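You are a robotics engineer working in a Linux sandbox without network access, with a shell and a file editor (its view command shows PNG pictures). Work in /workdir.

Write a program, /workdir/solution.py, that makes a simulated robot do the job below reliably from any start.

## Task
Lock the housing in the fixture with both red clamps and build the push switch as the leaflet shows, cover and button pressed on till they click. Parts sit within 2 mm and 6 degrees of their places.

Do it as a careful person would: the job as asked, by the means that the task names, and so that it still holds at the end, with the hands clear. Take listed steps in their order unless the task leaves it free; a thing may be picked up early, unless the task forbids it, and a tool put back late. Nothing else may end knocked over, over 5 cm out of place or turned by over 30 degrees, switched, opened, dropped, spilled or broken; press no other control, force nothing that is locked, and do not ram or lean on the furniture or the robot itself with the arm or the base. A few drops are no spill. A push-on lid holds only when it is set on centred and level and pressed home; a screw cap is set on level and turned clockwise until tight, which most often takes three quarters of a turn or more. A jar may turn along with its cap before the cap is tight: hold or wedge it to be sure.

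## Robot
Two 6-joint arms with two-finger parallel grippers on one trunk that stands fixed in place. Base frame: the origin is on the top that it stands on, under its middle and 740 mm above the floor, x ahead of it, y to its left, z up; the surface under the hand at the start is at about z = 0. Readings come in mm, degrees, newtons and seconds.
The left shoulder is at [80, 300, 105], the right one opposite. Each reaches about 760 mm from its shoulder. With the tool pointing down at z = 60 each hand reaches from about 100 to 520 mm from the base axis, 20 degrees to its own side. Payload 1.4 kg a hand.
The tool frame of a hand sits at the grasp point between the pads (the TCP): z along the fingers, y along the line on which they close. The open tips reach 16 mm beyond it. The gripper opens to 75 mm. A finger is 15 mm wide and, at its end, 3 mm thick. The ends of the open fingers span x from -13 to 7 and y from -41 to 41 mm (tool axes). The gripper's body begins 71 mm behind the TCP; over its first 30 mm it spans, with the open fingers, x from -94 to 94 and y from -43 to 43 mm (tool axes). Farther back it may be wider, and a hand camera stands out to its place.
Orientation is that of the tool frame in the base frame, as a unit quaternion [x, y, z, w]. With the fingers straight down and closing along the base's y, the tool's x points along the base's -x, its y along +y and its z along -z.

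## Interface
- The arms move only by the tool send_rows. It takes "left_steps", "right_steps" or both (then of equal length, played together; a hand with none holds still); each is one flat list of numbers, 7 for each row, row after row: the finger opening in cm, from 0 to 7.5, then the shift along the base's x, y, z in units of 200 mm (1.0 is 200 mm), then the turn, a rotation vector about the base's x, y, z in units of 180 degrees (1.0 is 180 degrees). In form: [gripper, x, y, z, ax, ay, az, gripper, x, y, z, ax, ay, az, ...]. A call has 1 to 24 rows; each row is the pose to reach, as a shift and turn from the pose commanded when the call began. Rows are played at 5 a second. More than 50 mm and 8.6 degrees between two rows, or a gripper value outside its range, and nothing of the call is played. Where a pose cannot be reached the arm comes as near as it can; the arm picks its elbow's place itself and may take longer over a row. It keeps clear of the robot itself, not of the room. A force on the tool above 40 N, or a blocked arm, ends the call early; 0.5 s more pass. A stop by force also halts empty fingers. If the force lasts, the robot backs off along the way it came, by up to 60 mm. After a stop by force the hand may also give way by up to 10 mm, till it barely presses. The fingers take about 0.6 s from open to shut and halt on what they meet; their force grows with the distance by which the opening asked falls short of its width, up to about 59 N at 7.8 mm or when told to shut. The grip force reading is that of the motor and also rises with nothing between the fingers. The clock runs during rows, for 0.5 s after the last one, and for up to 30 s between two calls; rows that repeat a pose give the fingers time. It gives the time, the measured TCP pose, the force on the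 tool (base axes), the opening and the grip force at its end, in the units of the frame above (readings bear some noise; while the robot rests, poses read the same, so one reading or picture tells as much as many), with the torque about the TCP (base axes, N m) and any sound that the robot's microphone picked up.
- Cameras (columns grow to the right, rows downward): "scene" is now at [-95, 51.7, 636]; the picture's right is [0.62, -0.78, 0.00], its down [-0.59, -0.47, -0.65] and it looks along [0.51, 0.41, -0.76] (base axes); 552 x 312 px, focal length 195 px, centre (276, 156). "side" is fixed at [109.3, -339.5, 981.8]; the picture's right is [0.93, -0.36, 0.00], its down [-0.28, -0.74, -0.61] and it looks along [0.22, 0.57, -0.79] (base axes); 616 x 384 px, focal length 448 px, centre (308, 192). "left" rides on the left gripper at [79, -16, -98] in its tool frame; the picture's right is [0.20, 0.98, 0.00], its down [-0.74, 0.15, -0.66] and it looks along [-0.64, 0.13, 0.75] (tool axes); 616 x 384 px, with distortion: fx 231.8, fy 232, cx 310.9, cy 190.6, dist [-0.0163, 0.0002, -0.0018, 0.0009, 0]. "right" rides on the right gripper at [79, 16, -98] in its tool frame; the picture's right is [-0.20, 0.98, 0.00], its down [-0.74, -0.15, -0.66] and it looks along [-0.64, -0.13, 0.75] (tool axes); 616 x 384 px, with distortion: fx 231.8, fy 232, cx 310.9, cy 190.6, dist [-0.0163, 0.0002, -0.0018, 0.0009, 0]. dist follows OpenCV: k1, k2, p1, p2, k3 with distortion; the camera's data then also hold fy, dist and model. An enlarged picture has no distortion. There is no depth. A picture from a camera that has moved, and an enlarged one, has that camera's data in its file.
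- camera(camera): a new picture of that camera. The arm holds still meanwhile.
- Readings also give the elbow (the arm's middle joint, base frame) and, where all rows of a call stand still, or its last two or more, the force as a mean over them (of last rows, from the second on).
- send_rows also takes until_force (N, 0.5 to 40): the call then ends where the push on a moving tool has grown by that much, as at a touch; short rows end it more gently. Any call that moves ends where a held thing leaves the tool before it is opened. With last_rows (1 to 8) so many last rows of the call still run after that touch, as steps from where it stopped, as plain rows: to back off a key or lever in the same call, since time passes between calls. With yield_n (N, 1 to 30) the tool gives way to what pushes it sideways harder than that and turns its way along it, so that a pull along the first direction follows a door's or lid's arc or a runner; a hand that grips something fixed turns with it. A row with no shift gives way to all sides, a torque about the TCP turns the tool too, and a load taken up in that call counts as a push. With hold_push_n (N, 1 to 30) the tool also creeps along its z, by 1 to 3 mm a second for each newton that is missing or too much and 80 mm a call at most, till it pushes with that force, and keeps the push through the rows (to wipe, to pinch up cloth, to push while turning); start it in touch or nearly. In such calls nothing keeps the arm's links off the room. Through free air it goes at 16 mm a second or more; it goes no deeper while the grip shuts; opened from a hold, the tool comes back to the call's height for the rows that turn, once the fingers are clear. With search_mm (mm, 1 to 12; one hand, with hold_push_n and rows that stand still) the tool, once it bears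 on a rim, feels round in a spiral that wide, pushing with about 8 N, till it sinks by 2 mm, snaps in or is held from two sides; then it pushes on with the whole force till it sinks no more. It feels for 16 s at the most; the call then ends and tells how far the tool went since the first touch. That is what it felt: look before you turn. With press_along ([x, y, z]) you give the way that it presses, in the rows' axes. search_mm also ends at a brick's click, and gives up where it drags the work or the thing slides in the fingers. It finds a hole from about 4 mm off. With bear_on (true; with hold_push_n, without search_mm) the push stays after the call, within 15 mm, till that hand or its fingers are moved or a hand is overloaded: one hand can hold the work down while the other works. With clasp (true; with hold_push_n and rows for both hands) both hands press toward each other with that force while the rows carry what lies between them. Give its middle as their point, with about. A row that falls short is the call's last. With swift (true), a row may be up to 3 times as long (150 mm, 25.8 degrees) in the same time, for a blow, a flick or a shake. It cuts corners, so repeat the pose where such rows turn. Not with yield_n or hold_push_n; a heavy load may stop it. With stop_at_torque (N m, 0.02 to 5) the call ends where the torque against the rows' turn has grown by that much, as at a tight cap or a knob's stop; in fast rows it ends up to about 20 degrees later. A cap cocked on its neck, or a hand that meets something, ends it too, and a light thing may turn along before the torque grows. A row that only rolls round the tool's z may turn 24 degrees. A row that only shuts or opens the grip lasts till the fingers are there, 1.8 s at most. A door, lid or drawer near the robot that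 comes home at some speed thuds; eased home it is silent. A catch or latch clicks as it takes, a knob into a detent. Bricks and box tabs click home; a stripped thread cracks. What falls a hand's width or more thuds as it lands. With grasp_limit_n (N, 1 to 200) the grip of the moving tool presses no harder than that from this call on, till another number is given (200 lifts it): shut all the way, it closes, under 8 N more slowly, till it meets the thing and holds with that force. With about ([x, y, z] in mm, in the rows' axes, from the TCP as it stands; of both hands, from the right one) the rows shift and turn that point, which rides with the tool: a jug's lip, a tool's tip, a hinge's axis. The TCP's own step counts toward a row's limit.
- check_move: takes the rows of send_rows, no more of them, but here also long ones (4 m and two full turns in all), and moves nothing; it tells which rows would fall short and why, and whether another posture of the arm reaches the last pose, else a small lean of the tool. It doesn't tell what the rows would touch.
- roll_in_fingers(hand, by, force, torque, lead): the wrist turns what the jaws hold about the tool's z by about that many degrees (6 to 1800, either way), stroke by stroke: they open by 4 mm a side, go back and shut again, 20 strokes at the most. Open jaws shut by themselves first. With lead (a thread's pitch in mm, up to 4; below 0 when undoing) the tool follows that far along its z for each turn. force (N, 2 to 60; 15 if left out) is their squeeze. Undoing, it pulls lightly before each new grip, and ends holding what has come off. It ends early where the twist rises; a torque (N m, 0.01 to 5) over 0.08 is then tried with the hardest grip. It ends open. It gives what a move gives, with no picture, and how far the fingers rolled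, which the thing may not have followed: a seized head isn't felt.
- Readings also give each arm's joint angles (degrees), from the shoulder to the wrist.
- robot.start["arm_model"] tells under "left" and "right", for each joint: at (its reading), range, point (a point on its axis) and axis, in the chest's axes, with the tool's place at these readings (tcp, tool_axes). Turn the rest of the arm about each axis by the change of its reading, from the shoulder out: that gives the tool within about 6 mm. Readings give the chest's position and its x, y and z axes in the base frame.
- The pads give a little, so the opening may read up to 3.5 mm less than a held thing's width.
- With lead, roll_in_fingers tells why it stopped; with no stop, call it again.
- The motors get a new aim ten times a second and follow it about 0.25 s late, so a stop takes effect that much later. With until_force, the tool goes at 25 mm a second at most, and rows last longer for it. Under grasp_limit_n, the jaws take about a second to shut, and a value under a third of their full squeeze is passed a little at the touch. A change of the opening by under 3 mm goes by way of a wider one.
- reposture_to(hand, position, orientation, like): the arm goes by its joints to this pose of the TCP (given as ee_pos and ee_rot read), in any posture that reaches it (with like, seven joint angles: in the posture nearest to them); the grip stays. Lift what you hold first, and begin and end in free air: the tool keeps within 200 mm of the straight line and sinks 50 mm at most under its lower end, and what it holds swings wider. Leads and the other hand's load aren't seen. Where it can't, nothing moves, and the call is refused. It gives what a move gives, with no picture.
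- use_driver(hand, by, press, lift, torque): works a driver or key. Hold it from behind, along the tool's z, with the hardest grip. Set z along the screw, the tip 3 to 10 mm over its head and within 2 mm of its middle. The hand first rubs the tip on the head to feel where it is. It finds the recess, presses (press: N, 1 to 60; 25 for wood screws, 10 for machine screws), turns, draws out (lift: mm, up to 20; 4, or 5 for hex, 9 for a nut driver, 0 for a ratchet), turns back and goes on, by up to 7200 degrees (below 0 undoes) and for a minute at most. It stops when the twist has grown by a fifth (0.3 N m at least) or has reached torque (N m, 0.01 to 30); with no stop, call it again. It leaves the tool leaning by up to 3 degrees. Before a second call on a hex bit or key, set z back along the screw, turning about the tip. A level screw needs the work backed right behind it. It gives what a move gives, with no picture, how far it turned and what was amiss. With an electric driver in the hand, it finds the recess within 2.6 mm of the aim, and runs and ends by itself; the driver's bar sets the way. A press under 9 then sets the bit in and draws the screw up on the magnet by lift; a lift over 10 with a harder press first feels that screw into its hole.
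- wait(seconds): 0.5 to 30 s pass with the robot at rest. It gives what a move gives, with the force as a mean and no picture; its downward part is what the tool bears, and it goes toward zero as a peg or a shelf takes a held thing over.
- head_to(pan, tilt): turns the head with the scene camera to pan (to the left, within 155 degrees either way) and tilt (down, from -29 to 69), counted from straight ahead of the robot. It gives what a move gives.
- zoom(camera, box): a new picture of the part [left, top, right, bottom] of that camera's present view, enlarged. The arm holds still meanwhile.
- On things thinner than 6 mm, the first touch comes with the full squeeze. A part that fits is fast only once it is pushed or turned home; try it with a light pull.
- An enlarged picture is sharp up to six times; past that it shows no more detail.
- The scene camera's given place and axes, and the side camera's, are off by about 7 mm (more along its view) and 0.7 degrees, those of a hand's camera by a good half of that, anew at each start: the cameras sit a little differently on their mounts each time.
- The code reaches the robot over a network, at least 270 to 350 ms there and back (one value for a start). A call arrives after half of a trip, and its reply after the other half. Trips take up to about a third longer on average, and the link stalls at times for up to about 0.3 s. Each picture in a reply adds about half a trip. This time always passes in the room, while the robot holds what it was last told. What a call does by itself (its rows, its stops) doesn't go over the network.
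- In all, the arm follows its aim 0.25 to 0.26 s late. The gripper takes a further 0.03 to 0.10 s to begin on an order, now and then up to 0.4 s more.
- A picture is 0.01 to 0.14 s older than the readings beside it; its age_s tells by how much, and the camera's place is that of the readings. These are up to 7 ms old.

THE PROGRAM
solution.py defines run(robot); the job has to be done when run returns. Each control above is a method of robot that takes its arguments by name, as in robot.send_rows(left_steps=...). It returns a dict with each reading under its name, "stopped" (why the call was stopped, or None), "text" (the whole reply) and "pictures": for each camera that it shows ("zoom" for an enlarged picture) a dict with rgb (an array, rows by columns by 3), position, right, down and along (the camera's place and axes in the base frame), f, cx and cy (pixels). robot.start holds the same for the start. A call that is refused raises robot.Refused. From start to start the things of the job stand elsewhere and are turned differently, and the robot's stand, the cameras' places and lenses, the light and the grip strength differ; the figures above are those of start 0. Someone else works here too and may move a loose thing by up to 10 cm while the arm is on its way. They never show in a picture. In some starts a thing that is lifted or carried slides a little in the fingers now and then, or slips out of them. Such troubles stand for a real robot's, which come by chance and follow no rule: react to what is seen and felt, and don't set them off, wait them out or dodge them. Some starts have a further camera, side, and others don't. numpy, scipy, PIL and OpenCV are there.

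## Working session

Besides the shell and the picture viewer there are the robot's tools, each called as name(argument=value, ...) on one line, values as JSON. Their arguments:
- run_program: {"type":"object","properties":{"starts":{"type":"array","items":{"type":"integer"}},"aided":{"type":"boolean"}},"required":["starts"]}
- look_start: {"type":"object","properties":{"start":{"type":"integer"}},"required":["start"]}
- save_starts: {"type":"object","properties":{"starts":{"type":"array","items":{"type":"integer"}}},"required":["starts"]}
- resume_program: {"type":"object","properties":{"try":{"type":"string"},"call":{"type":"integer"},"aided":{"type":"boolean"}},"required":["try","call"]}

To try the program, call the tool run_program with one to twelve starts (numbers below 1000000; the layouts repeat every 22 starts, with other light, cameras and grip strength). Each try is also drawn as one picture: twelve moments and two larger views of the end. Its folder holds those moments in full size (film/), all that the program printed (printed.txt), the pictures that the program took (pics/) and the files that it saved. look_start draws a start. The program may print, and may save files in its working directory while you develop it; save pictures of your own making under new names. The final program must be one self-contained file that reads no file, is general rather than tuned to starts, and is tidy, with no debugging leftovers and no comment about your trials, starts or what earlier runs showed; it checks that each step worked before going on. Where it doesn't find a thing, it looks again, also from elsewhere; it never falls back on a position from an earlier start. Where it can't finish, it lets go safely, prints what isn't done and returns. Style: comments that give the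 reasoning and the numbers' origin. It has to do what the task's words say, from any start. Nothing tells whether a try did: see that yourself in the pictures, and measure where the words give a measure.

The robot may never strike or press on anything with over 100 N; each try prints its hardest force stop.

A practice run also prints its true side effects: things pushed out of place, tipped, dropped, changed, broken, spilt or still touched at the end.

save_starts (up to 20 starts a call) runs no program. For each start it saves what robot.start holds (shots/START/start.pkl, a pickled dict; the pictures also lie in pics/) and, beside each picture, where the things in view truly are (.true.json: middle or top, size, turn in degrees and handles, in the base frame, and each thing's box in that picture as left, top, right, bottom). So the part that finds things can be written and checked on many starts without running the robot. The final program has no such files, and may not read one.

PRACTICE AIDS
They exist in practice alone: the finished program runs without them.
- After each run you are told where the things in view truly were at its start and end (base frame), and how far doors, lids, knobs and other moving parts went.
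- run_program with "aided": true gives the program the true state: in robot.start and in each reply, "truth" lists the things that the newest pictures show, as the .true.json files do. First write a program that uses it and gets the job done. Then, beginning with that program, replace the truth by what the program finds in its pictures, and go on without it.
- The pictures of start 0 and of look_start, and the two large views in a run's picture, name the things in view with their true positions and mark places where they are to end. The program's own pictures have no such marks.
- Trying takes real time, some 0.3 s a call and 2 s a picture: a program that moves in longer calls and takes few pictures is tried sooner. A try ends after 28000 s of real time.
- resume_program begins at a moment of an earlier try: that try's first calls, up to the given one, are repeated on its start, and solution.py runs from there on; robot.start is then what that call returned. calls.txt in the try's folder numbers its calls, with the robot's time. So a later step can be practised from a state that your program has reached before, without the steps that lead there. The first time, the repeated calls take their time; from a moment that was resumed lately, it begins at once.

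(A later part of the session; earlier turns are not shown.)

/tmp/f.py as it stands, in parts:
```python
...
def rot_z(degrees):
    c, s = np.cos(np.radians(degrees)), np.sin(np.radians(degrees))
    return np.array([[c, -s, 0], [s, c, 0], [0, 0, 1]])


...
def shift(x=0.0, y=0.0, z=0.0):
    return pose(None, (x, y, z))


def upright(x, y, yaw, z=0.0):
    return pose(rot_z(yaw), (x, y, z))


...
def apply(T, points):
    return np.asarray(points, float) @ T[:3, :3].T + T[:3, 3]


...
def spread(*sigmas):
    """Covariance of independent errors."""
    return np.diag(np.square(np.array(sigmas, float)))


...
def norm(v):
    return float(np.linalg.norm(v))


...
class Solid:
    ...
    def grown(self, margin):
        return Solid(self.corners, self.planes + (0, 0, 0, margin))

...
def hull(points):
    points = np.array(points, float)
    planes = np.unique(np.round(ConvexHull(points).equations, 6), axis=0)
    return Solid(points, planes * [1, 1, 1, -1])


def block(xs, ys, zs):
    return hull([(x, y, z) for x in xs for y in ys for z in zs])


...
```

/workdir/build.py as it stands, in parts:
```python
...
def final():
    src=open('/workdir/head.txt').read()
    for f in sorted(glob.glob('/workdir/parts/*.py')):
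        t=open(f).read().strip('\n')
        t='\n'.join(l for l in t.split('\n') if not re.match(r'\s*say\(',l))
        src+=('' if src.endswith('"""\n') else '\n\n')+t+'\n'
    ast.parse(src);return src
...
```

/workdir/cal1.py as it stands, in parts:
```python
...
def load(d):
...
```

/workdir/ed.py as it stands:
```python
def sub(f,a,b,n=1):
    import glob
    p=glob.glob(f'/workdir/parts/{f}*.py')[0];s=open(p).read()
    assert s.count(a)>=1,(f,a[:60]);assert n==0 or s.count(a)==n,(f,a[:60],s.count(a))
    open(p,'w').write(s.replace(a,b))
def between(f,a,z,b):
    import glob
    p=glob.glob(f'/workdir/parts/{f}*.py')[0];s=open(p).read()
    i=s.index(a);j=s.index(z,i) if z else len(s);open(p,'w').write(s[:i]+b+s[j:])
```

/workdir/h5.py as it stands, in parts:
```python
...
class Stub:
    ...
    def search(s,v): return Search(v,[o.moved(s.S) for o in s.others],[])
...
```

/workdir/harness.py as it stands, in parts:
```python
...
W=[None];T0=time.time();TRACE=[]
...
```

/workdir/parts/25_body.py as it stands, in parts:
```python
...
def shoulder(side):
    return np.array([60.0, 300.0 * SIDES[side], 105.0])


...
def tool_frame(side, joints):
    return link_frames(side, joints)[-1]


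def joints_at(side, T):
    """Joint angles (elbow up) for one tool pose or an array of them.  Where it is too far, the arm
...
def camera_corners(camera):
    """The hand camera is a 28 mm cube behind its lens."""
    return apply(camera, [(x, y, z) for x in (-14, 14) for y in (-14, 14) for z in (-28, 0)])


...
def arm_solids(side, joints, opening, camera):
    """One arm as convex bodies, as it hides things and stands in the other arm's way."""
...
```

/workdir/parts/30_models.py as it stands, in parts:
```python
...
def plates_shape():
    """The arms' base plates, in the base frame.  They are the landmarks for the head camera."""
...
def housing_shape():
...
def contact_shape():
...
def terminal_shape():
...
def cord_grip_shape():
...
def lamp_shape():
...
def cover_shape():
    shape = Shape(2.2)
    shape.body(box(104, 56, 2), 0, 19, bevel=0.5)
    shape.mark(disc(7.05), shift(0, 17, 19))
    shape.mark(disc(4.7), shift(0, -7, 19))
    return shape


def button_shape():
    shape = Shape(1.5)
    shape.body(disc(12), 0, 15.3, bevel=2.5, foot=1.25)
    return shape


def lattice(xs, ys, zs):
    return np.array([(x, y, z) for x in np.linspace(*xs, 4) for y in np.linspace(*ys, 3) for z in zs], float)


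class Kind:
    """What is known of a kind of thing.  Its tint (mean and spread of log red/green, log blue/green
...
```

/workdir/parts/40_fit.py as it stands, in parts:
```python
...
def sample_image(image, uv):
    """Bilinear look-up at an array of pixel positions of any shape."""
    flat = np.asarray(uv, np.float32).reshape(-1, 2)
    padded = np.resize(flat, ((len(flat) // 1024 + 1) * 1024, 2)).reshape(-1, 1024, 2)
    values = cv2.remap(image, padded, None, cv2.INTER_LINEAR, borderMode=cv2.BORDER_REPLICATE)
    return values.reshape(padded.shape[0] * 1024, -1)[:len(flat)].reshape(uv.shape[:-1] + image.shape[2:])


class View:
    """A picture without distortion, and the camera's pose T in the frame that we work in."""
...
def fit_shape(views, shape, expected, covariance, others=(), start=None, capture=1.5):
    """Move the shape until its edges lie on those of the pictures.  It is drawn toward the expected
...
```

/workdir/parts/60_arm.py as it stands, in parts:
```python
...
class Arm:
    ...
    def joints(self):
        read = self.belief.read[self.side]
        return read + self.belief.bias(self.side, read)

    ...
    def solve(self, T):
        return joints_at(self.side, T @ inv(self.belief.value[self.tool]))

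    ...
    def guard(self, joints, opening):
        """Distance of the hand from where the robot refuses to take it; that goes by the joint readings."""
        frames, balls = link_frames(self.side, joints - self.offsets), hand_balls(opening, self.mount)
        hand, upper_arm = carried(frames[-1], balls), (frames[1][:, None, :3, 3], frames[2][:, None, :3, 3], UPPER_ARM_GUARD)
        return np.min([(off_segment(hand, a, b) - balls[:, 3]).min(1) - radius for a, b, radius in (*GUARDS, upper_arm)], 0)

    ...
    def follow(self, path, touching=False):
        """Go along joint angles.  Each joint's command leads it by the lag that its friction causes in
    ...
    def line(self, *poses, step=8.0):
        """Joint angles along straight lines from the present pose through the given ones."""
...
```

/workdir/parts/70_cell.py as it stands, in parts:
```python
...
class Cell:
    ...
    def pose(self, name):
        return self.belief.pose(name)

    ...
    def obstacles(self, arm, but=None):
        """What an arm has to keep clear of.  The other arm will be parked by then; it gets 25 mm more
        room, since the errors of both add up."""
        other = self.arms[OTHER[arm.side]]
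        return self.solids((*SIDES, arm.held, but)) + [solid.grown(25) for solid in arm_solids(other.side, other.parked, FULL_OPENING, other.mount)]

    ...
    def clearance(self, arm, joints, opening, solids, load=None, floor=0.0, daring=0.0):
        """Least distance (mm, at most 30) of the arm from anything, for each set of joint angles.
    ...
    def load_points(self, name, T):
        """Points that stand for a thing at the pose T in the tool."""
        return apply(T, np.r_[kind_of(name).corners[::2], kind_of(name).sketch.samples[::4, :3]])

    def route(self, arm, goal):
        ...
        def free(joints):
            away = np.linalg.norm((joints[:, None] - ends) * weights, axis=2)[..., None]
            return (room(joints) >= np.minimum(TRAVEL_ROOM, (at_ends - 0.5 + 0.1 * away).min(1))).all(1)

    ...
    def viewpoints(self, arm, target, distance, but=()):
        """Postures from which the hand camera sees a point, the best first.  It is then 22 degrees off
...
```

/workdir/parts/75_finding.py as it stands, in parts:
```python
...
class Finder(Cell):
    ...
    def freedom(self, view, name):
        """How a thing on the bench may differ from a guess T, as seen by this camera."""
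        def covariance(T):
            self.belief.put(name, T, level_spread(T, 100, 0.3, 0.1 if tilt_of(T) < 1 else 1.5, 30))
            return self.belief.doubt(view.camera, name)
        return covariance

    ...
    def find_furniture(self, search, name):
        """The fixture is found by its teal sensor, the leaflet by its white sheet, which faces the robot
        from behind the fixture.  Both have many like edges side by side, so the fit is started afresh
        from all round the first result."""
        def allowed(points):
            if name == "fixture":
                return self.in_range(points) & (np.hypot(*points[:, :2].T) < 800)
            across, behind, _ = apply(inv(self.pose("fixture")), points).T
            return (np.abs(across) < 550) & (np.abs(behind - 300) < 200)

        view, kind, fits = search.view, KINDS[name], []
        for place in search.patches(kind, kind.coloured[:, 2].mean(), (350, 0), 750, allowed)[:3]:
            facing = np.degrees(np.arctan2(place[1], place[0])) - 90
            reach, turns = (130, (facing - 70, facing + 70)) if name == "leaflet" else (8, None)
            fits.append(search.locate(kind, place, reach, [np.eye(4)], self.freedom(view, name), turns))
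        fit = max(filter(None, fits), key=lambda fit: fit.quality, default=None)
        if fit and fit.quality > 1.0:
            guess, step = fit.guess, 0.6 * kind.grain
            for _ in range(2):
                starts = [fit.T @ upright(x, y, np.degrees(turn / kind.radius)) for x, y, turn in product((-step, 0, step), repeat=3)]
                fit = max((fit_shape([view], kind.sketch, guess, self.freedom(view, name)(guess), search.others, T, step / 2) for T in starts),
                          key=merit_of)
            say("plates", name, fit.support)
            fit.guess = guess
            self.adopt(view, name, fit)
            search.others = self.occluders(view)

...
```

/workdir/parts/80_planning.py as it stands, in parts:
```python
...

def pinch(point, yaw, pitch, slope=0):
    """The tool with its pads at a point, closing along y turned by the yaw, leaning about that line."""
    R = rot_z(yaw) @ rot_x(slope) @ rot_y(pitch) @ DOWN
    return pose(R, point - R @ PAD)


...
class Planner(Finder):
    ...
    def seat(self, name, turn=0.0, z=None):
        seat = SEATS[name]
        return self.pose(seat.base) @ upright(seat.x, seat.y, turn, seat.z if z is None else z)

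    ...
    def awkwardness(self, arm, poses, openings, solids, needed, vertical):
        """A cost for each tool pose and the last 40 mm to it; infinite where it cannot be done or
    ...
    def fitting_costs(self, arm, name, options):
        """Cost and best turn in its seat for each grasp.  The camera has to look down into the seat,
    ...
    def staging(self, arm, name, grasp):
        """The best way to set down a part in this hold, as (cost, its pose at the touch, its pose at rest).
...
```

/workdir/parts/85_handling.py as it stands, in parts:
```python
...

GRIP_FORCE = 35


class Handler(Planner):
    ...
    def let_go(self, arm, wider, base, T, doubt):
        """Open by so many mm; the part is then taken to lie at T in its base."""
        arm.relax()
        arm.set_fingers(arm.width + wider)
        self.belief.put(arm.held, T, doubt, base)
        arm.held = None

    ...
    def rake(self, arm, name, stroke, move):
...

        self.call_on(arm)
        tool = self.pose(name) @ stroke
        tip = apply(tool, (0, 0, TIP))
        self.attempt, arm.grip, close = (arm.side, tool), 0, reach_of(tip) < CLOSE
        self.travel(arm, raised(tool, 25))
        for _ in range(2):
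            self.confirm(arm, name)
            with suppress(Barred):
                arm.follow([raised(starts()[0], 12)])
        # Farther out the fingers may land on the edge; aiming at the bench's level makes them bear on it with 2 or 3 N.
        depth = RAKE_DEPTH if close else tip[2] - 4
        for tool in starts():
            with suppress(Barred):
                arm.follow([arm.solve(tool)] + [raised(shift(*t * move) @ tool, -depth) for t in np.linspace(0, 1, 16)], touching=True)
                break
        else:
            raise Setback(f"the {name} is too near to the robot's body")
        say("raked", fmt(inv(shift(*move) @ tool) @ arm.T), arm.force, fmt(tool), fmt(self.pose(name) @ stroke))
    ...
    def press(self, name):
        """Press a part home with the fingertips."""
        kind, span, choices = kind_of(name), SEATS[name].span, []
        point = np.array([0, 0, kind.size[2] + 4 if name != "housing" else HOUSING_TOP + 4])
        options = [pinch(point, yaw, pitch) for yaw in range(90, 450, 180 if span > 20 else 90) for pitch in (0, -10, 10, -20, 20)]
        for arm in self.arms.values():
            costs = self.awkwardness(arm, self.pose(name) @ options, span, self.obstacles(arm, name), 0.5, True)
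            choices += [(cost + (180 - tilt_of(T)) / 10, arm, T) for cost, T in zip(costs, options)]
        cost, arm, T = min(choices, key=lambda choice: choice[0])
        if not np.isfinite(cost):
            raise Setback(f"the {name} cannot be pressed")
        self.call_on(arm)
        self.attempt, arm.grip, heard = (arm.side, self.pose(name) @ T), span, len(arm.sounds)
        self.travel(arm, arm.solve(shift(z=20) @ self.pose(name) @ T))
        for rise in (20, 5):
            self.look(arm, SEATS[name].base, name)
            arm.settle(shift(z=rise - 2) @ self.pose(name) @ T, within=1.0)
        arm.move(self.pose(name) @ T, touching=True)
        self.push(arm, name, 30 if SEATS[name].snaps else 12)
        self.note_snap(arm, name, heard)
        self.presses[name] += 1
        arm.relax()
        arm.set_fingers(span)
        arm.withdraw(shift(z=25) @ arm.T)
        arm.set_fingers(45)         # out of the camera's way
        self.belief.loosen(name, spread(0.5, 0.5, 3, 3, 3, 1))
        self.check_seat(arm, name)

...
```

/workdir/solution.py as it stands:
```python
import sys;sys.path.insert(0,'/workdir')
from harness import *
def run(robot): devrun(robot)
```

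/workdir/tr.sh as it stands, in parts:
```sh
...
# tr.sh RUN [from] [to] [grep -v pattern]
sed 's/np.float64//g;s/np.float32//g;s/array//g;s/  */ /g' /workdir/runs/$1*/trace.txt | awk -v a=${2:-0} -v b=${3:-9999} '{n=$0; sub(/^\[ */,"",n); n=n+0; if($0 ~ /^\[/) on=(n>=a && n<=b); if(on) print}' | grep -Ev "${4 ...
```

```bash
cd /workdir && cat > h8.py <<'E'
from lib import *
import harness
class Dummy: n=0
harness.W[0]=Dummy();harness.TRACE.append(sys.stdout)
np.set_printoptions(linewidth=200,suppress=True)
job=pickle.load(open('runs/049_start73/cp_121.pkl','rb'));arm=job.arms['left'];arm.in_step=True
name=arm.held
grasp = Grasp(inv(job.belief.value[name]), arm.width);(f,),(turn,)=job.fitting_costs(arm,name,[grasp])
goal=arm.solve(job.seat(name,turn,SEATS[name].gates[0]+22)@grasp.T)
solids=job.obstacles(arm);load=job.load_points(arm.held,job.belief.value[arm.held])
def room(j):
    o=max(arm.opening,arm.grip)
    return np.c_[job.clearance(arm,j,o,solids,load,daring=100),job.clearance(arm,j,o,[],load,TALLEST_PART,daring=100),arm.guard(j,o)]
ends=np.array([arm.joints,goal]);at_ends, weights = room(ends), np.array([7, 7, 6, 4, 4, 2.0]);print(ends,at_ends)
def slack(joints):
    away = np.linalg.norm((joints[:, None] - ends) * weights, axis=2)[..., None]
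    return (room(joints) - np.minimum(TRAVEL_ROOM, (at_ends - 0.5 + 0.1 * away).min(1)))
def between(a, b): return np.linspace(a, b, 2 + int(norm((b - a) * weights) / 12))
tools = tool_frame(arm.side, ends)
raised = np.concatenate([joints_at(arm.side, shift(z=z) @ tools) for z in (40, 90, 150)])
nodes = np.r_[ends, raised, [(end[0], *FOLDED[1:5], end[5]) for end in ends]]
nodes = nodes[(np.arange(len(nodes)) < 2) | (arm.room(nodes) > 0)];print(np.round(nodes))
for i in range(len(nodes)):
    for j in range(i+1,len(nodes)):
        s=slack(between(nodes[i],nodes[j]));print(i,j,np.round(s.min(0),1),s.argmin(0),len(s))
E
python3 h8.py
```

```text
[[ 13.83  14.98  16.   -30.57   0.12 -43.33]
 [-40.68   4.87  12.73 -17.77  -0.13 -93.95]] [[ 24.27 -15.73 136.89]
 [ 11.72  30.   163.82]]
[[ 14.  15.  16. -31.   0. -43.]
 [-41.   5.  13. -18.  -0. -94.]
 [ 14.  13.   9. -22.   0. -43.]
 [-41.   5.   4.  -9.  -0. -94.]
 [ 14.  13.  -2. -10.   0. -43.]
 [ 14. -44.  22. -22.   0. -43.]
 [-41. -44.  22. -22.   0. -94.]]
0 1 [-23.9   0.5 121.9] [13  0  0] 35
0 2 [  9.3   0.5 116.7] [0 0 5] 6
0 3 [-18.6   0.5 121.9] [19  0  0] 36
0 4 [  9.3   0.5 108.5] [ 0  0 12] 13
0 5 [ 9.3  0.5 86.9] [ 0  0 35] 36
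0 6 [  9.3   0.5 121.9] [0 0 0] 49
1 2 [-18.8  15.  116.7] [ 9  0 34] 35
1 3 [ -0.4  15.  145.5] [2 0 6] 7
1 4 [-16.8  15.  108.5] [ 7  0 35] 36
1 5 [-12.   15.   86.9] [ 2  0 44] 45
1 6 [ -0.5  15.  132.6] [ 2  0 29] 30
2 3 [-12.1  15.  116.7] [19 26  0] 35
2 4 [ 15.   32.8 108.5] [0 7 7] 8
2 5 [15.  15.  86.9] [ 0 26 34] 35
2 6 [ 15.   15.  116.7] [ 0 26  0] 49
3 4 [  8.4  15.  108.5] [16  0 34] 35
3 5 [15.  15.  86.9] [ 0  0 45] 46
3 6 [ 15.   15.  132.6] [ 0  0 31] 32
4 5 [15.  15.  86.9] [ 0 27 36] 37
4 6 [ 15.   15.  108.5] [ 0 26  0] 50
5 6 [15.  15.  86.9] [0 0 0] 34
```

```bash
cd /workdir && python3 - <<'E'
from ed import *
sub('70',"""            return (room(joints) >= np.minimum(TRAVEL_ROOM, (at_ends - 0.5 + 0.1 * away).min(1))).all(1)""",
"""            return (room(joints) >= np.minimum(TRAVEL_ROOM, (np.minimum(at_ends, 0.8 * at_ends) - 0.5 + 0.1 * away).min(1))).all(1)""")
sub('70',"""        raised = np.concatenate([joints_at(arm.side, shift(z=z) @ tools) for z in (40, 90, 150)])
""","""        raised = joints_at(arm.side, np.concatenate([shift(z=z) @ tools for z in (40, 90, 150)] + [tools @ shift(z=-60)]))
""")
E
grep -h "TEXT" runs/0[2-4]*/trace.txt | sed 's/^\[ *[0-9]*\] *TEXT //' | sed 's/[0-9.]\+/N/g' | cut -c1-130 | sort | uniq -c | sort -rn | head -30; grep -l "slip\|left the\|no longer" runs/*/trace.txt
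```

```text
    151 send_rows None stops so far: N, the hardest at N N
     64 send_rows None heard: click
     55 send_rows None heard: snap
     25 send_rows None left hand out of reach, approached as far as the arm can: row N (row N: the arm would meet the robot's body; short 
     18 send_rows None left hand out of reach, approached as far as the arm can: row N (row N: joint N at its end (N is at the shoulder); 
      4 send_rows stopped in row N (left hand): the force on the tool passed its limit at N N (the readings are from after the stop); the 
      3 send_rows stopped in row N (right hand): the force on the tool passed its limit at N N (the readings are from after the stop); the
      2 send_rows None the right forearm leant on something, up to N N
      2 reposture_to None stops so far: N, the hardest at N N
      1 send_rows stopped in row N (left hand): the held thing left the tool; the commanded pose is now the measured one stopped in row N 
      1 send_rows None right hand out of reach, approached as far as the arm can: row N (row N: the arm would meet the robot's body; short
      1 send_rows None heard: pop | stops so far: N, the hardest at N N
runs/038_start48/trace.txt
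```

```bash
cd /workdir && n=$(grep -n "left the tool" runs/038_start48/trace.txt | head -1 | cut -d: -f1); sed -n "$((n-14)),$((n+30))p" runs/038_start48/trace.txt | sed 's/np.float64//g;s/np.float32//g' | cut -c1-200; ls -d runs/0[3-4]* | wc -l; grep -h "cannot be made out in the fingers\|did not close" runs/0[34]*/trace.txt | wc -l
```

```text
[307]    fit fixture sup 0.79 mer 0.78 L2615 f445 off (0.0 -0.9 1.1 | -0.1 -0.0 -0.0) sig 2.1 0.5 2.0s
[307]    fit housing sup 0.52 mer 0.51 L2028 f445 off (0.2 -0.1 0.4 | -0.1 0.1 -0.1) sig 0.5 0.3 0.3s
[307]    fit lamp sup 0.49 mer 0.49 L296 f445 off (0.0 -0.2 -1.0 | -0.1 -0.6 0.0) sig 2.1 1.2 0.4s
[307] seat lamp (0.1 -0.1 -0.9 | 0.1 -0.6 45.0)
[307] ADVANCE cover clock 736.4
[307] choice cover 1.7 ('left', '(0.0 0.0 21.4 | 180.0 -0.0 0.0)', '(0.0 0.0 0.0 | 0.0 0.0 0.0)', (75.0))
[307]    route left [-79. -11.  43. -33.   0.  11.] 2 0.4s
[309]    fit cover sup 0.89 mer 0.88 L1347 f419 off (-1.7 0.3 2.4 | 0.5 0.6 0.5) sig 4.0 1.0 0.7s
[310]    settle (-2.3 0.1 -6.4 | 0.3 -0.4 -0.9) -> (1.5 0.1 1.5 | 0.1 0.5 0.1) in 1
[312]    fit cover sup 0.88 mer 0.86 L1464 f411 off (0.2 1.8 0.3 | 0.2 0.2 -0.4) sig 1.9 0.6 1.9s
[313]    settle (0.0 -1.4 -0.3 | -0.0 -0.2 0.4) -> (0.6 -0.6 -0.4 | -0.3 -0.0 0.4) in 1
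[314]    fit cover sup 0.87 mer 0.87 L1499 f420 off (-0.1 0.1 0.3 | 0.1 0.0 -0.1) sig 0.7 0.3 0.2s
[314]    settle (-0.1 -0.7 -0.6 | -0.2 -0.2 0.5) -> (-0.1 -0.7 -0.6 | -0.2 -0.2 0.5) in 0
[315] closed 55.7 56.0 56.0
[316]   TEXT send_rows stopped in row 7 (left hand): the held thing left the tool; the commanded pose is now the measured one stopped in row 7 (left hand): the held thing left the tool; the commanded 
[316] SETBACK the left arm reports: stopped in row 7 (left hand): the held thing left the tool; the commanded pose is now the measured one 
[318] ADVANCE cover clock 761.3
[318] FIND cover
[319]    route left [-70. -19.  38. -24.  -1.  18.] 1 1.2s
[321] inspect cover [ 94. 106.  10.] 1 ((0.94), (0.96), (0.23), '(84.1 125.9 0.9 | -0.1 0.3 114.7)')
[321] FOUND cover (84.2 126.1 0.0 | -0.0 0.0 114.7)
[321] ADVANCE cover clock 764.5
[321] choice cover 4.5 ('left', '(-2.0 0.0 22.2 | 179.3 -0.0 15.7)', '(0.0 0.0 0.0 | 0.0 0.0 0.0)', (75.0))
[321]    route left [-77.   2.  34. -26.  -2.  11.] 1 0.1s
[323]    fit cover sup 0.95 mer 0.95 L1166 f429 off (0.7 1.0 0.7 | 0.2 0.3 -0.2) sig 2.8 0.7 1.9s
[323]    settle (1.8 -0.5 0.3 | 0.0 -0.2 0.2) -> (1.8 -0.5 0.3 | 0.0 -0.2 0.2) in 0
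[325]    fit cover sup 0.91 mer 0.91 L1274 f404 off (0.3 0.8 0.4 | -0.1 0.0 -0.1) sig 1.7 0.5 0.9s
[325]    settle (-0.2 0.1 -0.5 | -0.1 -0.2 0.2) -> (-0.2 0.1 -0.5 | -0.1 -0.2 0.2) in 0
[326] closed 55.7 56.0 56.0
[328]    fit cover sup 0.87 mer 0.87 L1312 f399 off (-0.6 0.1 0.1 | 0.3 0.1 -0.3) sig 1.5 2.7 0.9s
[328] ADVANCE cover clock 777.6
[328] deliver cover 0.7888460769708773 inf False
[328]    route left [-14. -12.  25. -15. -10. 105.] 3 1.2s
[331]    fit fixture sup 0.88 mer 0.88 L1077 f346 off (-0.9 -0.1 0.4 | -0.3 0.1 0.1) sig 3.7 0.9 0.9s
[331]    fit housing sup 0.77 mer 0.77 L482 f346 off (0.0 0.0 0.7 | -0.0 -0.1 -0.0) sig 0.6 0.4 0.4s
[331]    fit cover sup 0.72 mer 0.72 L1156 f346 off (-0.1 -0.1 -0.0 | -0.0 0.0 -0.0) sig 0.9 1.6 1.5s
[332]    settle (-4.2 -0.4 18.6 | 0.1 0.9 -0.5) -> (-0.0 -0.7 -0.4 | 0.1 0.4 -0.1) in 1
[333]    fit fixture sup 0.86 mer 0.86 L1375 f350 off (0.1 -0.2 -0.1 | 0.0 -0.2 -0.1) sig 1.7 0.5 1.9s
[333]    fit housing sup 0.75 mer 0.74 L535 f350 off (0.0 0.0 0.6 | 0.0 -0.1 -0.1) sig 0.5 0.3 0.5s
[333]    fit cover sup 0.66 mer 0.65 L1173 f350 off (-0.0 -0.1 -0.1 | 0.0 0.0 0.1) sig 0.9 1.6 1.6s
[333]    settle (-0.3 0.5 0.1 | -0.1 0.6 0.1) -> (-0.3 0.5 0.1 | -0.1 0.6 0.1) in 0
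[333] entry (0.2 0.8 4.3 | 1.4 0.3 0.1)
[334] down (-0.3 -0.8 24.8 | -0.5 0.8 0.1) 2.1 []
[335]    fit fixture sup 0.83 mer 0.82 L1496 f348 off (-0.2 -0.1 -1.1 | -0.0 0.1 0.1) sig 1.1 0.3 1.3s
[335]    fit housing sup 0.70 mer 0.70 L560 f348 off (0.1 0.1 0.4 | -0.0 -0.0 -0.0) sig 0.5 0.2 0.2s
48
12
```

```bash
cd /workdir && python3 build.py final x /tmp/final.py && wc /tmp/final.py && awk 'length>130{c++} length>140{print FILENAME":"FNR": "length} END{print c}' /tmp/final.py; cat head.txt; cat build.py; python3 -m pyflakes /tmp/final.py 2>&1 | head
```

```text
  2434  16270 131240 /tmp/final.py
/tmp/final.py:599: 142
/tmp/final.py:600: 145
/tmp/final.py:601: 146
/tmp/final.py:602: 142
/tmp/final.py:1281: 148
/tmp/final.py:1549: 143
/tmp/final.py:1606: 142
/tmp/final.py:1933: 146
/tmp/final.py:2005: 149
/tmp/final.py:2211: 146
/tmp/final.py:2299: 156
/tmp/final.py:2305: 141
38
"""Clamp the housing in the fixture and build the push switch on it.

The leaflet's order is: housing into the nest, both clamps shut, contact unit, orange terminal on the
left, green terminal on the right, both cord grips, pilot lamp, cover, button.

The pockets leave under half a millimetre of play, while the arms' readings are off by millimetres and
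degrees.  So the program goes by sight: it fits wire-frame shapes of the things to enlarged pictures,
and one filter keeps the poses of all things together with the errors of the joints and the cameras.
A held part and its seat are measured in the same picture, so those errors drop out between them.

Each step is a loop that asks where its part is now and does the next useful thing: find it, rake it
nearer, pick it up, set it down for a better grasp, fit it or press it.  The loop ends when the part
is seen in its seat and, for clamps, cover and button, the click bears that out.  A part that was moved,
has slid or has dropped is thus simply taken up again from wherever it is.
"""
# build.py final|dev [cp path]  -> solution.py
import sys,glob,re,ast
def final():
    src=open('/workdir/head.txt').read()
    for f in sorted(glob.glob('/workdir/parts/*.py')):
        t=open(f).read().strip('\n')
        t='\n'.join(l for l in t.split('\n') if not re.match(r'\s*say\(',l))
        src+=('' if src.endswith('"""\n') else '\n\n')+t+'\n'
    ast.parse(src);return src
if sys.argv[1]=='final': s=final()
else: s="import sys;sys.path.insert(0,'/workdir')\nfrom harness import *\ndef run(robot): devrun(robot%s)\n"%(','+repr(__import__('os').path.abspath(glob.glob(sys.argv[2])[0])) if len(sys.argv)>2 else '')
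open(sys.argv[3] if len(sys.argv)>3 else '/workdir/solution.py','w').write(s)
python3.13: No module named pyflakes
```

```bash
cd /workdir && awk 'length>130{print FILENAME":"FNR": "$0}' parts/*.py | grep -v "say(" | cut -c7-
```

```text
25_body.py:138:                                      block((-20, 85), sorted((0, 1.4 * camera[1, 3])), (-124, -106)), hull(camera_corners(camera))]
30_models.py:163:     "housing": Kind(housing_shape(), (0.12, -0.09, 0.1), (0.05, 0.05, 0.5), lattice((-56, 56), (-24, 24), [7]), 360, 3, (132, 56, 16)),
30_models.py:164:     "contact unit": Kind(contact_shape(), (0.11, -0.09, -0.8), (0.08, 0.09, 0.4), lattice((-9, 9), (-11, 11), [4, 14]), 360, 2, (26, 29, 25)),
30_models.py:165:     "orange terminal": Kind(terminal_shape(), (0.8, -0.6, -0.35), (0.17, 0.17, 0.5), lattice((-8, 8), (-11, 11), [4, 20]), 360, 2, (22, 29, 25)),
30_models.py:166:     "green terminal": Kind(terminal_shape(), (-0.47, -0.6, -0.05), (0.15, 0.15, 0.5), lattice((-8, 8), (-11, 11), [4, 20]), 360, 2, (22, 29, 25)),
30_models.py:167:     "cord grip": Kind(cord_grip_shape(), (0.14, -0.14, 0.3), (0.05, 0.05, 0.35), lattice((-8, 8), (-2, 2), [4, 20]), 180, 1.5, (22, 9, 23.5)),
30_models.py:168:     "lamp": Kind(lamp_shape(), (0.48, -1.05, 0.15), (0.14, 0.35, 0.4), lattice((-2, 2), (-2, 2), [21, 28]), 0, 1.5, (11.6, 11.6, 32)),
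45_search.py:121:             fits[0].margin = fits[0].quality - max([f.quality for f in fits[1:] if norm(to_twist(inv(f.T) @ fits[0].T)[3:]) > 20] + [0])
60_arm.py:174:         return np.r_[[self.joints], np.clip(self.line(*poses), JOINT_LOW + self.offsets + spare, JOINT_HIGH + self.offsets - spare)]
60_arm.py:209:         """The like for the fingertips down at the bench.  Close to the shoulder the elbow has to help, or they would swing inward."""
60_arm.py:225:         (width, height), lens = self.robot.start["pictures"][self.side]["rgb"].shape[1::-1], self.robot.start["pictures"][self.side]
60_arm.py:236:             view = View(self.robot.zoom(camera=self.side, box=[*(middle - half).tolist(), *(middle + half).tolist()])["pictures"]["zoom"])
70_cell.py:63:         return self.solids((*SIDES, arm.held, but)) + [solid.grown(25) for solid in arm_solids(other.side, other.parked, FULL_OPENING, other.mount)]
70_cell.py:106:             return (room(joints) >= np.minimum(TRAVEL_ROOM, (np.minimum(at_ends, 0.8 * at_ends) - 0.5 + 0.1 * away).min(1))).all(1)
70_cell.py:117:             mix = self.random.dirichlet(np.full(len(nodes), 2 / len(nodes)), extra) @ nodes + self.random.normal(0, 18, (extra, 6))
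70_cell.py:192:         # Like edges lie side by side, and a poor fit may have caught on the wrong ones.  So it is started afresh from round about.
75_finding.py:51:             tile = self.robot.zoom(camera="scene", box=[int(v) for v in (left, top, left + width, top + height)])["pictures"]["zoom"]
75_finding.py:63:         fit = max((fit_shape([view], plates_shape(), np.eye(4), doubt, others, shift(x, y), 5) for x in (-10, 0, 10) for y in (-10, 0, 10)),
75_finding.py:89:                 starts = [fit.T @ upright(x, y, np.degrees(turn / kind.radius)) for x, y, turn in product((-step, 0, step), repeat=3)]
75_finding.py:90:                 fit = max((fit_shape([view], kind.sketch, guess, self.freedom(view, name)(guess), search.others, T, step / 2) for T in starts),
75_finding.py:107:             hints[:] = [hint for k, hint in enumerate(hints) if all(norm(hint.place - other.place) > 15 for other in hints[:k])][:4]
75_finding.py:149:         if min(len([hint for hint in self.hints[kind] if hint.quality > FAIR]) - list(PARTS.values()).count(kind) for kind in self.hints) < 0:
75_finding.py:166:             postures = self.viewpoints(arm, apply(self.pose("fixture"), (x, 0, NEST_TOP)), distance, self.known - {"leaflet"})[:12]
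80_planning.py:82:             found.append(Grasp(inv(rest) @ pinch(point, yaw, pitch), width, cost + (pitch / 25) ** 2 + (turn / 12) ** 2 + (slope / 9) ** 2,
80_planning.py:118:                 clear = self.clearance(arm, joints[index].reshape(-1, 6), opening, solids, floor=-3, daring=14).reshape(-1, 3).min(1)
80_planning.py:157:         reach, away = (np.linalg.norm((cells - point)[:, :2], axis=1) for point in (shoulder(self.order[0]), self.pose(name)[:3, 3]))
80_planning.py:158:         merit, spots = np.where(room > 25, np.minimum(room, 90) - 0.3 * np.maximum(np.abs(reach - 380) - 100, 0) - 0.15 * away, -np.inf), []
80_planning.py:198:             costs = costs[trial] + self.awkwardness(arm, places[trial] @ touch @ grasp.T, min(grasp.width + 14, FULL_OPENING), solids, 2.5, False)
80_planning.py:213:             best = min([best] + [(picking + fitting, *choice) for picking, fitting, *choice in choices], key=lambda choice: choice[0])
80_planning.py:216:                     best = min(best, (picking + self.staging(arm, name, grasp)[0], arm, grasp, opening), key=lambda choice: choice[0])
80_planning.py:271:                     best = min(best, (costs[k] + 6 / (1 + rooms[k]) - gain / 20, arm, inv(T) @ poses[k], length * way), key=lambda choice: choice[0])
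85_handling.py:124:             return [T for back in range(0, 11, 2) for T in [shift(*back * away) @ tool] if arm.room(arm.solve(T)) > -0.5] or [tool]
85_handling.py:139:                 arm.follow([arm.solve(tool)] + [raised(shift(*t * move) @ tool, -depth) for t in np.linspace(0, 1, 16)], touching=True)
85_handling.py:210:         self.let_go(arm, 5, seat.base, upright(seat.x, seat.y, turn, seat.z), spread(0.4, 0.4, 0.5 if name in self.snapped else 2, 0.7, 0.7, 0.7))
85_handling.py:246:         options = [pinch(point, yaw, pitch) for yaw in range(90, 450, 180 if span > 20 else 90) for pitch in (0, -10, 10, -20, 20)]
85_handling.py:299:         options = [Grasp(T, 7.8, (pitch / 20) ** 2, T, 7.8) for yaw in (90, 270) for pitch in range(-30, 31, 10) for T in [pinch((0, 0, 90.5), yaw, pitch)]]
85_handling.py:305:                     choices.append((along[:count].max() + grasp.cost + (count < len(angles)) * (STAGING + 5 - count / 3), arm, grasp, count))
90_job.py:77:             return max((shift(*rot_z(bearing) @ (25, 0, 25)) @ arm.T for bearing in self.random.uniform(0, 360, 8)), key=clearness)
```

```bash
cd /workdir && sed -n 118,171p parts/30_models.py; sed -n 85,122p parts/45_search.py; grep -n "margin" parts/*.py | grep -v "70_cell"
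```

```text
    shape = Shape(2.2)
    shape.body(box(104, 56, 2), 0, 19, bevel=0.5)
    shape.mark(disc(7.05), shift(0, 17, 19))
    shape.mark(disc(4.7), shift(0, -7, 19))
    return shape


def button_shape():
    shape = Shape(1.5)
    shape.body(disc(12), 0, 15.3, bevel=2.5, foot=1.25)
    return shape


def lattice(xs, ys, zs):
    return np.array([(x, y, z) for x in np.linspace(*xs, 4) for y in np.linspace(*ys, 3) for z in zs], float)


class Kind:
    """What is known of a kind of thing.  Its tint (mean and spread of log red/green, log blue/green
    and log green, each less the bench's) shows at the coloured points; it looks the same after a
    turn by its period (0 if it is round); the grain (mm) is the step of a first, coarse search;
    the size is that of the block by which it is gripped."""

    def __init__(self, shape, tint, spreads, coloured, period, grain, size=None):
        self.shape, self.sketch = shape, shape.thinned(250)
        self.tint, self.spreads, self.coloured = tint, spreads, coloured
        self.period, self.grain, self.size = period, grain, size
        self.corners = shape.corners[ConvexHull(shape.corners).vertices]
        self.radius = np.hypot(*self.corners[:, :2].T).max()

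    def rests(self):
        """Its poses on a level surface: upright first, then on its sides and upside down.  The small
        keyed parts can also lie on their cut corner."""
        turns = [np.eye(3), rot_x(90), rot_x(180)] + [rot_y(90)] * (self.period > 0)
        turns += [rot_x(-90), rot_y(-90), *[rot_x(90) @ rot_z(45)] * int(self.radius < 25)] * (self.period == 360)
        body = self.shape.solids[0].middle
        return [pose(R, (*-(R @ body)[:2], -(self.corners @ R.T)[:, 2].min())) for R in turns]


WHITE, RED = (0.14, -0.16, 0.55), (1.0, -0.12, -0.6)
SHEET = np.array([(x, -96 + 147 * t, 3 + 262 * t) for x in np.linspace(-195, 195, 7) for t in np.linspace(0.05, 0.95, 6)])
KINDS = {
    "fixture": Kind(fixture_shape(), (-0.95, -0.18, 0.17), (0.3, 0.08, 0.5), lattice((-40, -20), (43, 47), [76]), 360, 8),
    "leaflet": Kind(leaflet_shape(), WHITE, (0.05, 0.05, 0.5), SHEET, 360, 16),
    "clamp": Kind(clamp_shape(), RED, (0.3, 0.12, 0.5), lattice((-2, 2), (-12, 12), [83, 95]), 360, 2),
    "housing": Kind(housing_shape(), (0.12, -0.09, 0.1), (0.05, 0.05, 0.5), lattice((-56, 56), (-24, 24), [7]), 360, 3, (132, 56, 16)),
    "contact unit": Kind(contact_shape(), (0.11, -0.09, -0.8), (0.08, 0.09, 0.4), lattice((-9, 9), (-11, 11), [4, 14]), 360, 2, (26, 29, 25)),
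    "orange terminal": Kind(terminal_shape(), (0.8, -0.6, -0.35), (0.17, 0.17, 0.5), lattice((-8, 8), (-11, 11), [4, 20]), 360, 2, (22, 29, 25)),
    "green terminal": Kind(terminal_shape(), (-0.47, -0.6, -0.05), (0.15, 0.15, 0.5), lattice((-8, 8), (-11, 11), [4, 20]), 360, 2, (22, 29, 25)),
    "cord grip": Kind(cord_grip_shape(), (0.14, -0.14, 0.3), (0.05, 0.05, 0.35), lattice((-8, 8), (-2, 2), [4, 20]), 180, 1.5, (22, 9, 23.5)),
    "lamp": Kind(lamp_shape(), (0.48, -1.05, 0.15), (0.14, 0.35, 0.4), lattice((-2, 2), (-2, 2), [21, 28]), 0, 1.5, (11.6, 11.6, 32)),
    "cover": Kind(cover_shape(), WHITE, (0.05, 0.05, 0.3), lattice((-46, 46), (-23, 23), [4, 15]), 360, 3, (104, 56, 19)),
    "button": Kind(button_shape(), RED, (0.3, 0.12, 0.5), lattice((-7, 7), (-6, 6), [4, 11]), 0, 2, (24, 24, 14)),
}
        pixels = kind.grain * view.f / norm(view.eye - T[:3, 3])
        doubled = np.c_[normal[:, 0] ** 2 - normal[:, 1] ** 2, 2 * normal[:, 0] * normal[:, 1]]
        edges = (under(self.ridges(pixels), apply(T, shape.samples[seen, :3])) * doubled).sum(2) @ span / span.sum()
        score = 0.5 * edges
        # Its own colour should show inside it, and the bench round its outline; what is hidden counts half.
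        inside = apply(T, kind.coloured)
        outline = cv2.convexHull(view.project(apply(T, kind.corners)).astype(np.float32))[:, 0]
        outline = np.concatenate([outline + t * (np.roll(outline, 1, 0) - outline) for t in (0.25, 0.75)])
        around = view.on_plane(outline + 2.5 * pixels * unit(outline - outline.mean(0)), 0)
        for weight, image, points in ((0.3, self.colour(kind), inside), (0.2, self.bench, around)):
            score += weight * np.where(self.in_sight(points), under(image, points), 0.5).mean(1)
        best = np.argmax(score)
        return score[best], shift(*moves[best, 0]) @ T

    def locate(self, kind, place, reach, rests, covariance, turns=None):
        """Best fit of a thing whose colour is near this place, in any of these rests, and at any turn
        unless their range is given."""
        step = min(20, np.degrees(1.5 * kind.grain / kind.radius))
        trials = []
        for k, rest in enumerate(rests):
            first, last = turns or (0, kind.period if tilt_of(rest) < 1 else 360)
            for yaw in np.linspace(first, last, max(1, int((last - first) / step)), endpoint=False):
                T = upright(0, 0, yaw) @ rest
                T = shift(*(place - apply(T, kind.coloured).mean(0))[:2]) @ T
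                trials.append((*self.slide(kind, T, reach), k, yaw))
        trials.sort(key=lambda trial: -trial[0])
        fits, tried = [], []
        for score, T, k, yaw in trials:
            if len(fits) < 4 and score > 0.8 * trials[0][0] > 0.36 and all(k != j or abs(wrap(yaw - y)) > 35 for j, y in tried):
                tried.append((k, yaw))
                fit = fit_shape([self.view], kind.shape, T, covariance(T), self.others, capture=kind.grain)
                fit.score = self.slide(kind, fit.T, 0)[0]
                fit.guess, fit.quality = T, fit.support + fit.score
                fits.append(fit)
        fits.sort(key=lambda fit: -fit.quality)
        if fits:
            fits[0].margin = fits[0].quality - max([f.quality for f in fits[1:] if norm(to_twist(inv(f.T) @ fits[0].T)[3:]) > 20] + [0])
        return fits[0] if fits else None
parts/20_shape.py:31:    def grown(self, margin):
parts/20_shape.py:32:        return Solid(self.corners, self.planes + (0, 0, 0, margin))
parts/45_search.py:121:            fits[0].margin = fits[0].quality - max([f.quality for f in fits[1:] if norm(to_twist(inv(f.T) @ fits[0].T)[3:]) > 20] + [0])
parts/75_finding.py:215:                say("inspect", name, np.round(patch), len(rests), fit and (round(fit.support, 2), round(fit.score, 2), round(fit.margin, 2), fmt(fit.T)))
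```

```bash
cd /workdir && python3 - <<'E'
from ed import *
between('45',"        fits.sort(key=lambda fit: -fit.quality)\n        if fits:",None,"        return max(fits, key=lambda fit: fit.quality, default=None)\n")
sub('75',"round(fit.margin, 2), ","")
sub('25',"""                                     block((-20, 85), sorted((0, 1.4 * camera[1, 3])), (-124, -106)), hull(camera_corners(camera))]""",
"""                                     block((-20, 85), sorted((0, 1.4 * camera[1, 3])), (-124, -106)),
                                     hull(camera_corners(camera))]""")
between('30','    "housing": Kind(',None,'''    "housing": Kind(housing_shape(), (0.12, -0.09, 0.1), (0.05, 0.05, 0.5),
                    lattice((-56, 56), (-24, 24), [7]), 360, 3, (132, 56, 16)),
    "contact unit": Kind(contact_shape(), (0.11, -0.09, -0.8), (0.08, 0.09, 0.4),
                         lattice((-9, 9), (-11, 11), [4, 14]), 360, 2, (26, 29, 25)),
    "orange terminal": Kind(terminal_shape(), (0.8, -0.6, -0.35), (0.17, 0.17, 0.5),
                            lattice((-8, 8), (-11, 11), [4, 20]), 360, 2, (22, 29, 25)),
    "green terminal": Kind(terminal_shape(), (-0.47, -0.6, -0.05), (0.15, 0.15, 0.5),
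                           lattice((-8, 8), (-11, 11), [4, 20]), 360, 2, (22, 29, 25)),
    "cord grip": Kind(cord_grip_shape(), (0.14, -0.14, 0.3), (0.05, 0.05, 0.35),
                      lattice((-8, 8), (-2, 2), [4, 20]), 180, 1.5, (22, 9, 23.5)),
    "lamp": Kind(lamp_shape(), (0.48, -1.05, 0.15), (0.14, 0.35, 0.4),
                 lattice((-2, 2), (-2, 2), [21, 28]), 0, 1.5, (11.6, 11.6, 32)),
    "cover": Kind(cover_shape(), WHITE, (0.05, 0.05, 0.3), lattice((-46, 46), (-23, 23), [4, 15]), 360, 3, (104, 56, 19)),
    "button": Kind(button_shape(), RED, (0.3, 0.12, 0.5), lattice((-7, 7), (-6, 6), [4, 11]), 0, 2, (24, 24, 14)),
}
''')
sub('60',"""        return np.r_[[self.joints], np.clip(self.line(*poses), JOINT_LOW + self.offsets + spare, JOINT_HIGH + self.offsets - spare)]""",
"""        motors = np.clip(self.line(*poses) - self.offsets, JOINT_LOW + spare, JOINT_HIGH - spare)
        return np.r_[[self.joints], motors + self.offsets]""")
sub('60',"""        \"\"\"The like for the fingertips down at the bench.  Close to the shoulder the elbow has to help, or they would swing inward.\"\"\"""",
"""        \"\"\"The like for the fingertips down at the bench.  Close to the shoulder the elbow has to help,
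        or they would swing inward.\"\"\"""")
sub('60',"""        (width, height), lens = self.robot.start["pictures"][self.side]["rgb"].shape[1::-1], self.robot.start["pictures"][self.side]
        zoom = 1
""","""        lens, zoom = self.robot.start["pictures"][self.side], 1
        height, width = lens["rgb"].shape[:2]
""")
sub('60',"""            view = View(self.robot.zoom(camera=self.side, box=[*(middle - half).tolist(), *(middle + half).tolist()])["pictures"]["zoom"])""",
"""            view = View(self.robot.zoom(camera=self.side, box=np.r_[middle - half, middle + half].tolist())["pictures"]["zoom"])""")
sub('70',"""        return self.solids((*SIDES, arm.held, but)) + [solid.grown(25) for solid in arm_solids(other.side, other.parked, FULL_OPENING, other.mount)]""",
"""        parked = arm_solids(other.side, other.parked, FULL_OPENING, other.mount)
        return self.solids((*SIDES, arm.held, but)) + [solid.grown(25) for solid in parked]""")
sub('70',"""            return (room(joints) >= np.minimum(TRAVEL_ROOM, (np.minimum(at_ends, 0.8 * at_ends) - 0.5 + 0.1 * away).min(1))).all(1)""",
"""            asked = np.minimum(at_ends, 0.8 * at_ends) - 0.5 + 0.1 * away
            return (room(joints) >= np.minimum(TRAVEL_ROOM, asked.min(1))).all(1)""")
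sub('70',"""            mix = self.random.dirichlet(np.full(len(nodes), 2 / len(nodes)), extra) @ nodes + self.random.normal(0, 18, (extra, 6))
""","""            shares = self.random.dirichlet(np.full(len(nodes), 2 / len(nodes)), extra)
            mix = shares @ nodes + self.random.normal(0, 18, (extra, 6))
""")
sub('70',"""        # Like edges lie side by side, and a poor fit may have caught on the wrong ones.  So it is started afresh from round about.""",
"""        # Like edges lie side by side, and a poor fit may have caught on the wrong ones.
        # So it is started afresh from round about.""")
sub('75',"""            tile = self.robot.zoom(camera="scene", box=[int(v) for v in (left, top, left + width, top + height)])["pictures"]["zoom"]
""","""            frame = [int(v) for v in (left, top, left + width, top + height)]
            tile = self.robot.zoom(camera="scene", box=frame)["pictures"]["zoom"]
""")
sub('75',"""        fit = max((fit_shape([view], plates_shape(), np.eye(4), doubt, others, shift(x, y), 5) for x in (-10, 0, 10) for y in (-10, 0, 10)),
                  key=merit_of)
""","""        starts = [shift(x, y) for x, y in product((-10, 0, 10), repeat=2)]
        fit = max((fit_shape([view], plates_shape(), np.eye(4), doubt, others, T, 5) for T in starts), key=merit_of)
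""")
between('75',"            guess, step = fit.guess, 0.6","            say(\"plates\", name","""            guess, step = fit.guess, 0.6 * kind.grain
            doubt, steps = self.freedom(view, name)(guess), list(product((-step, 0, step), repeat=3))
            for _ in range(2):
                starts = [fit.T @ upright(x, y, np.degrees(turn / kind.radius)) for x, y, turn in steps]
                fit = max((fit_shape([view], kind.sketch, guess, doubt, search.others, T, step / 2) for T in starts),
                          key=merit_of)
""")
sub('75',"""            hints[:] = [hint for k, hint in enumerate(hints) if all(norm(hint.place - other.place) > 15 for other in hints[:k])][:4]
""","""            hints[:] = [hint for k, hint in enumerate(hints)
                        if all(norm(hint.place - better.place) > 15 for better in hints[:k])][:4]
""")
sub('75',"""        if min(len([hint for hint in self.hints[kind] if hint.quality > FAIR]) - list(PARTS.values()).count(kind) for kind in self.hints) < 0:
""","""        if any(sum(hint.quality > FAIR for hint in self.hints[kind]) < list(PARTS.values()).count(kind) for kind in self.hints):
""")
sub('75',"""            postures = self.viewpoints(arm, apply(self.pose("fixture"), (x, 0, NEST_TOP)), distance, self.known - {"leaflet"})[:12]
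""","""            target = apply(self.pose("fixture"), (x, 0, NEST_TOP))
            postures = self.viewpoints(arm, target, distance, self.known - {"leaflet"})[:12]
""")
sub('80',"""            found.append(Grasp(inv(rest) @ pinch(point, yaw, pitch), width, cost + (pitch / 25) ** 2 + (turn / 12) ** 2 + (slope / 9) ** 2,
                               inv(rest) @ pinch(point, yaw + turn, pitch, slope), span))
""","""            square, askew = inv(rest) @ pinch(point, yaw, pitch), inv(rest) @ pinch(point, yaw + turn, pitch, slope)
            found.append(Grasp(square, width, cost + (pitch / 25) ** 2 + (turn / 12) ** 2 + (slope / 9) ** 2, askew, span))
""")
sub('80',"""                clear = self.clearance(arm, joints[index].reshape(-1, 6), opening, solids, floor=-3, daring=14).reshape(-1, 3).min(1)
""","""                clear = self.clearance(arm, joints[index].reshape(-1, 6), opening, solids, floor=-3, daring=14)
                clear = clear.reshape(-1, 3).min(1)
""")
sub('80',"""        reach, away = (np.linalg.norm((cells - point)[:, :2], axis=1) for point in (shoulder(self.order[0]), self.pose(name)[:3, 3]))
        merit, spots = np.where(room > 25, np.minimum(room, 90) - 0.3 * np.maximum(np.abs(reach - 380) - 100, 0) - 0.15 * away, -np.inf), []
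""","""        reach = np.linalg.norm((cells - shoulder(self.order[0]))[:, :2], axis=1)
        away = np.linalg.norm((cells - self.pose(name)[:3, 3])[:, :2], axis=1)
        merit = np.minimum(room, 90) - 0.3 * np.maximum(np.abs(reach - 380) - 100, 0) - 0.15 * away
        merit[room <= 25], spots = -np.inf, []
""")
sub('80',"""            costs = costs[trial] + self.awkwardness(arm, places[trial] @ touch @ grasp.T, min(grasp.width + 14, FULL_OPENING), solids, 2.5, False)
""","""            opening = min(grasp.width + 14, FULL_OPENING)
            costs = costs[trial] + self.awkwardness(arm, places[trial] @ touch @ grasp.T, opening, solids, 2.5, False)
""")
sub('80',"""def pinch(point""","""def cheapest(choices):
    \"\"\"Of tuples that begin with a cost, the one that costs least.\"\"\"
    return min(choices, key=lambda choice: choice[0])


def pinch(point""")
sub('80',"""best = min([best] + [(picking + fitting, *choice) for picking, fitting, *choice in choices], key=lambda choice: choice[0])""",
"""best = cheapest([best] + [(picking + fitting, *choice) for picking, fitting, *choice in choices])""")
sub('80',"""best = min(best, (picking + self.staging(arm, name, grasp)[0], arm, grasp, opening), key=lambda choice: choice[0])""",
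"""best = cheapest([best, (picking + self.staging(arm, name, grasp)[0], arm, grasp, opening)])""")
sub('80',"""best = min(best, (costs[k] + 6 / (1 + rooms[k]) - gain / 20, arm, inv(T) @ poses[k], length * way), key=lambda choice: choice[0])""",
"""best = cheapest([best, (costs[k] + 6 / (1 + rooms[k]) - gain / 20, arm, inv(T) @ poses[k], length * way)])""")
sub('85',"min(choices, key=lambda choice: choice[0])","cheapest(choices)",2)
sub('85',"""            return [T for back in range(0, 11, 2) for T in [shift(*back * away) @ tool] if arm.room(arm.solve(T)) > -0.5] or [tool]
""","""            poses = [shift(*back * away) @ tool for back in range(0, 11, 2)]
            return [T for T in poses if arm.room(arm.solve(T)) > -0.5] or [tool]
""")
sub('85',"""            with suppress(Barred):
                arm.follow([arm.solve(tool)] + [raised(shift(*t * move) @ tool, -depth) for t in np.linspace(0, 1, 16)], touching=True)
""","""            path = [arm.solve(tool)] + [raised(shift(*t * move) @ tool, -depth) for t in np.linspace(0, 1, 16)]
            with suppress(Barred):
                arm.follow(path, touching=True)
""")
sub('85',"""        self.let_go(arm, 5, seat.base, upright(seat.x, seat.y, turn, seat.z), spread(0.4, 0.4, 0.5 if name in self.snapped else 2, 0.7, 0.7, 0.7))
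""","""        doubt = spread(0.4, 0.4, 0.5 if name in self.snapped else 2, 0.7, 0.7, 0.7)
        self.let_go(arm, 5, seat.base, upright(seat.x, seat.y, turn, seat.z), doubt)
""")
sub('85',"""        options = [pinch(point, yaw, pitch) for yaw in range(90, 450, 180 if span > 20 else 90) for pitch in (0, -10, 10, -20, 20)]
""","""        yaws = range(90, 450, 180 if span > 20 else 90)
        options = [pinch(point, yaw, pitch) for yaw in yaws for pitch in (0, -10, 10, -20, 20)]
""")
sub('85',"""        options = [Grasp(T, 7.8, (pitch / 20) ** 2, T, 7.8) for yaw in (90, 270) for pitch in range(-30, 31, 10) for T in [pinch((0, 0, 90.5), yaw, pitch)]]
""","""        holds = [(pinch(WING, yaw, pitch), (pitch / 20) ** 2) for yaw in (90, 270) for pitch in range(-30, 31, 10)]
        options = [Grasp(T, WING_WIDTH, cost, T, WING_WIDTH) for T, cost in holds]
""")
sub('85',"GRIP_FORCE = 35\n","GRIP_FORCE = 35\nWING, WING_WIDTH = (0, 0, 90.5), 7.8        # where a clamp is gripped\n")
sub('85',"""                    choices.append((along[:count].max() + grasp.cost + (count < len(angles)) * (STAGING + 5 - count / 3), arm, grasp, count))
""","""                    regrasp = (count < len(angles)) * (STAGING + 5 - count / 3)
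                    choices.append((along[:count].max() + grasp.cost + regrasp, arm, grasp, count))
""")
sub('90',"""            return max((shift(*rot_z(bearing) @ (25, 0, 25)) @ arm.T for bearing in self.random.uniform(0, 360, 8)), key=clearness)
""","""            bearings = self.random.uniform(0, 360, 8)
            return max((shift(*rot_z(bearing) @ (25, 0, 25)) @ arm.T for bearing in bearings), key=clearness)
""")
E
awk 'length>130{print FILENAME":"FNR": "$0}' parts/*.py | grep -v "say("; python3 build.py final x /tmp/final.py && python3 -c "
import importlib.util as u;s=u.spec_from_file_location('f','/tmp/final.py');m=u.module_from_spec(s);s.loader.exec_module(m);print('ok')"; python3 build.py dev
```

```text
ok
```

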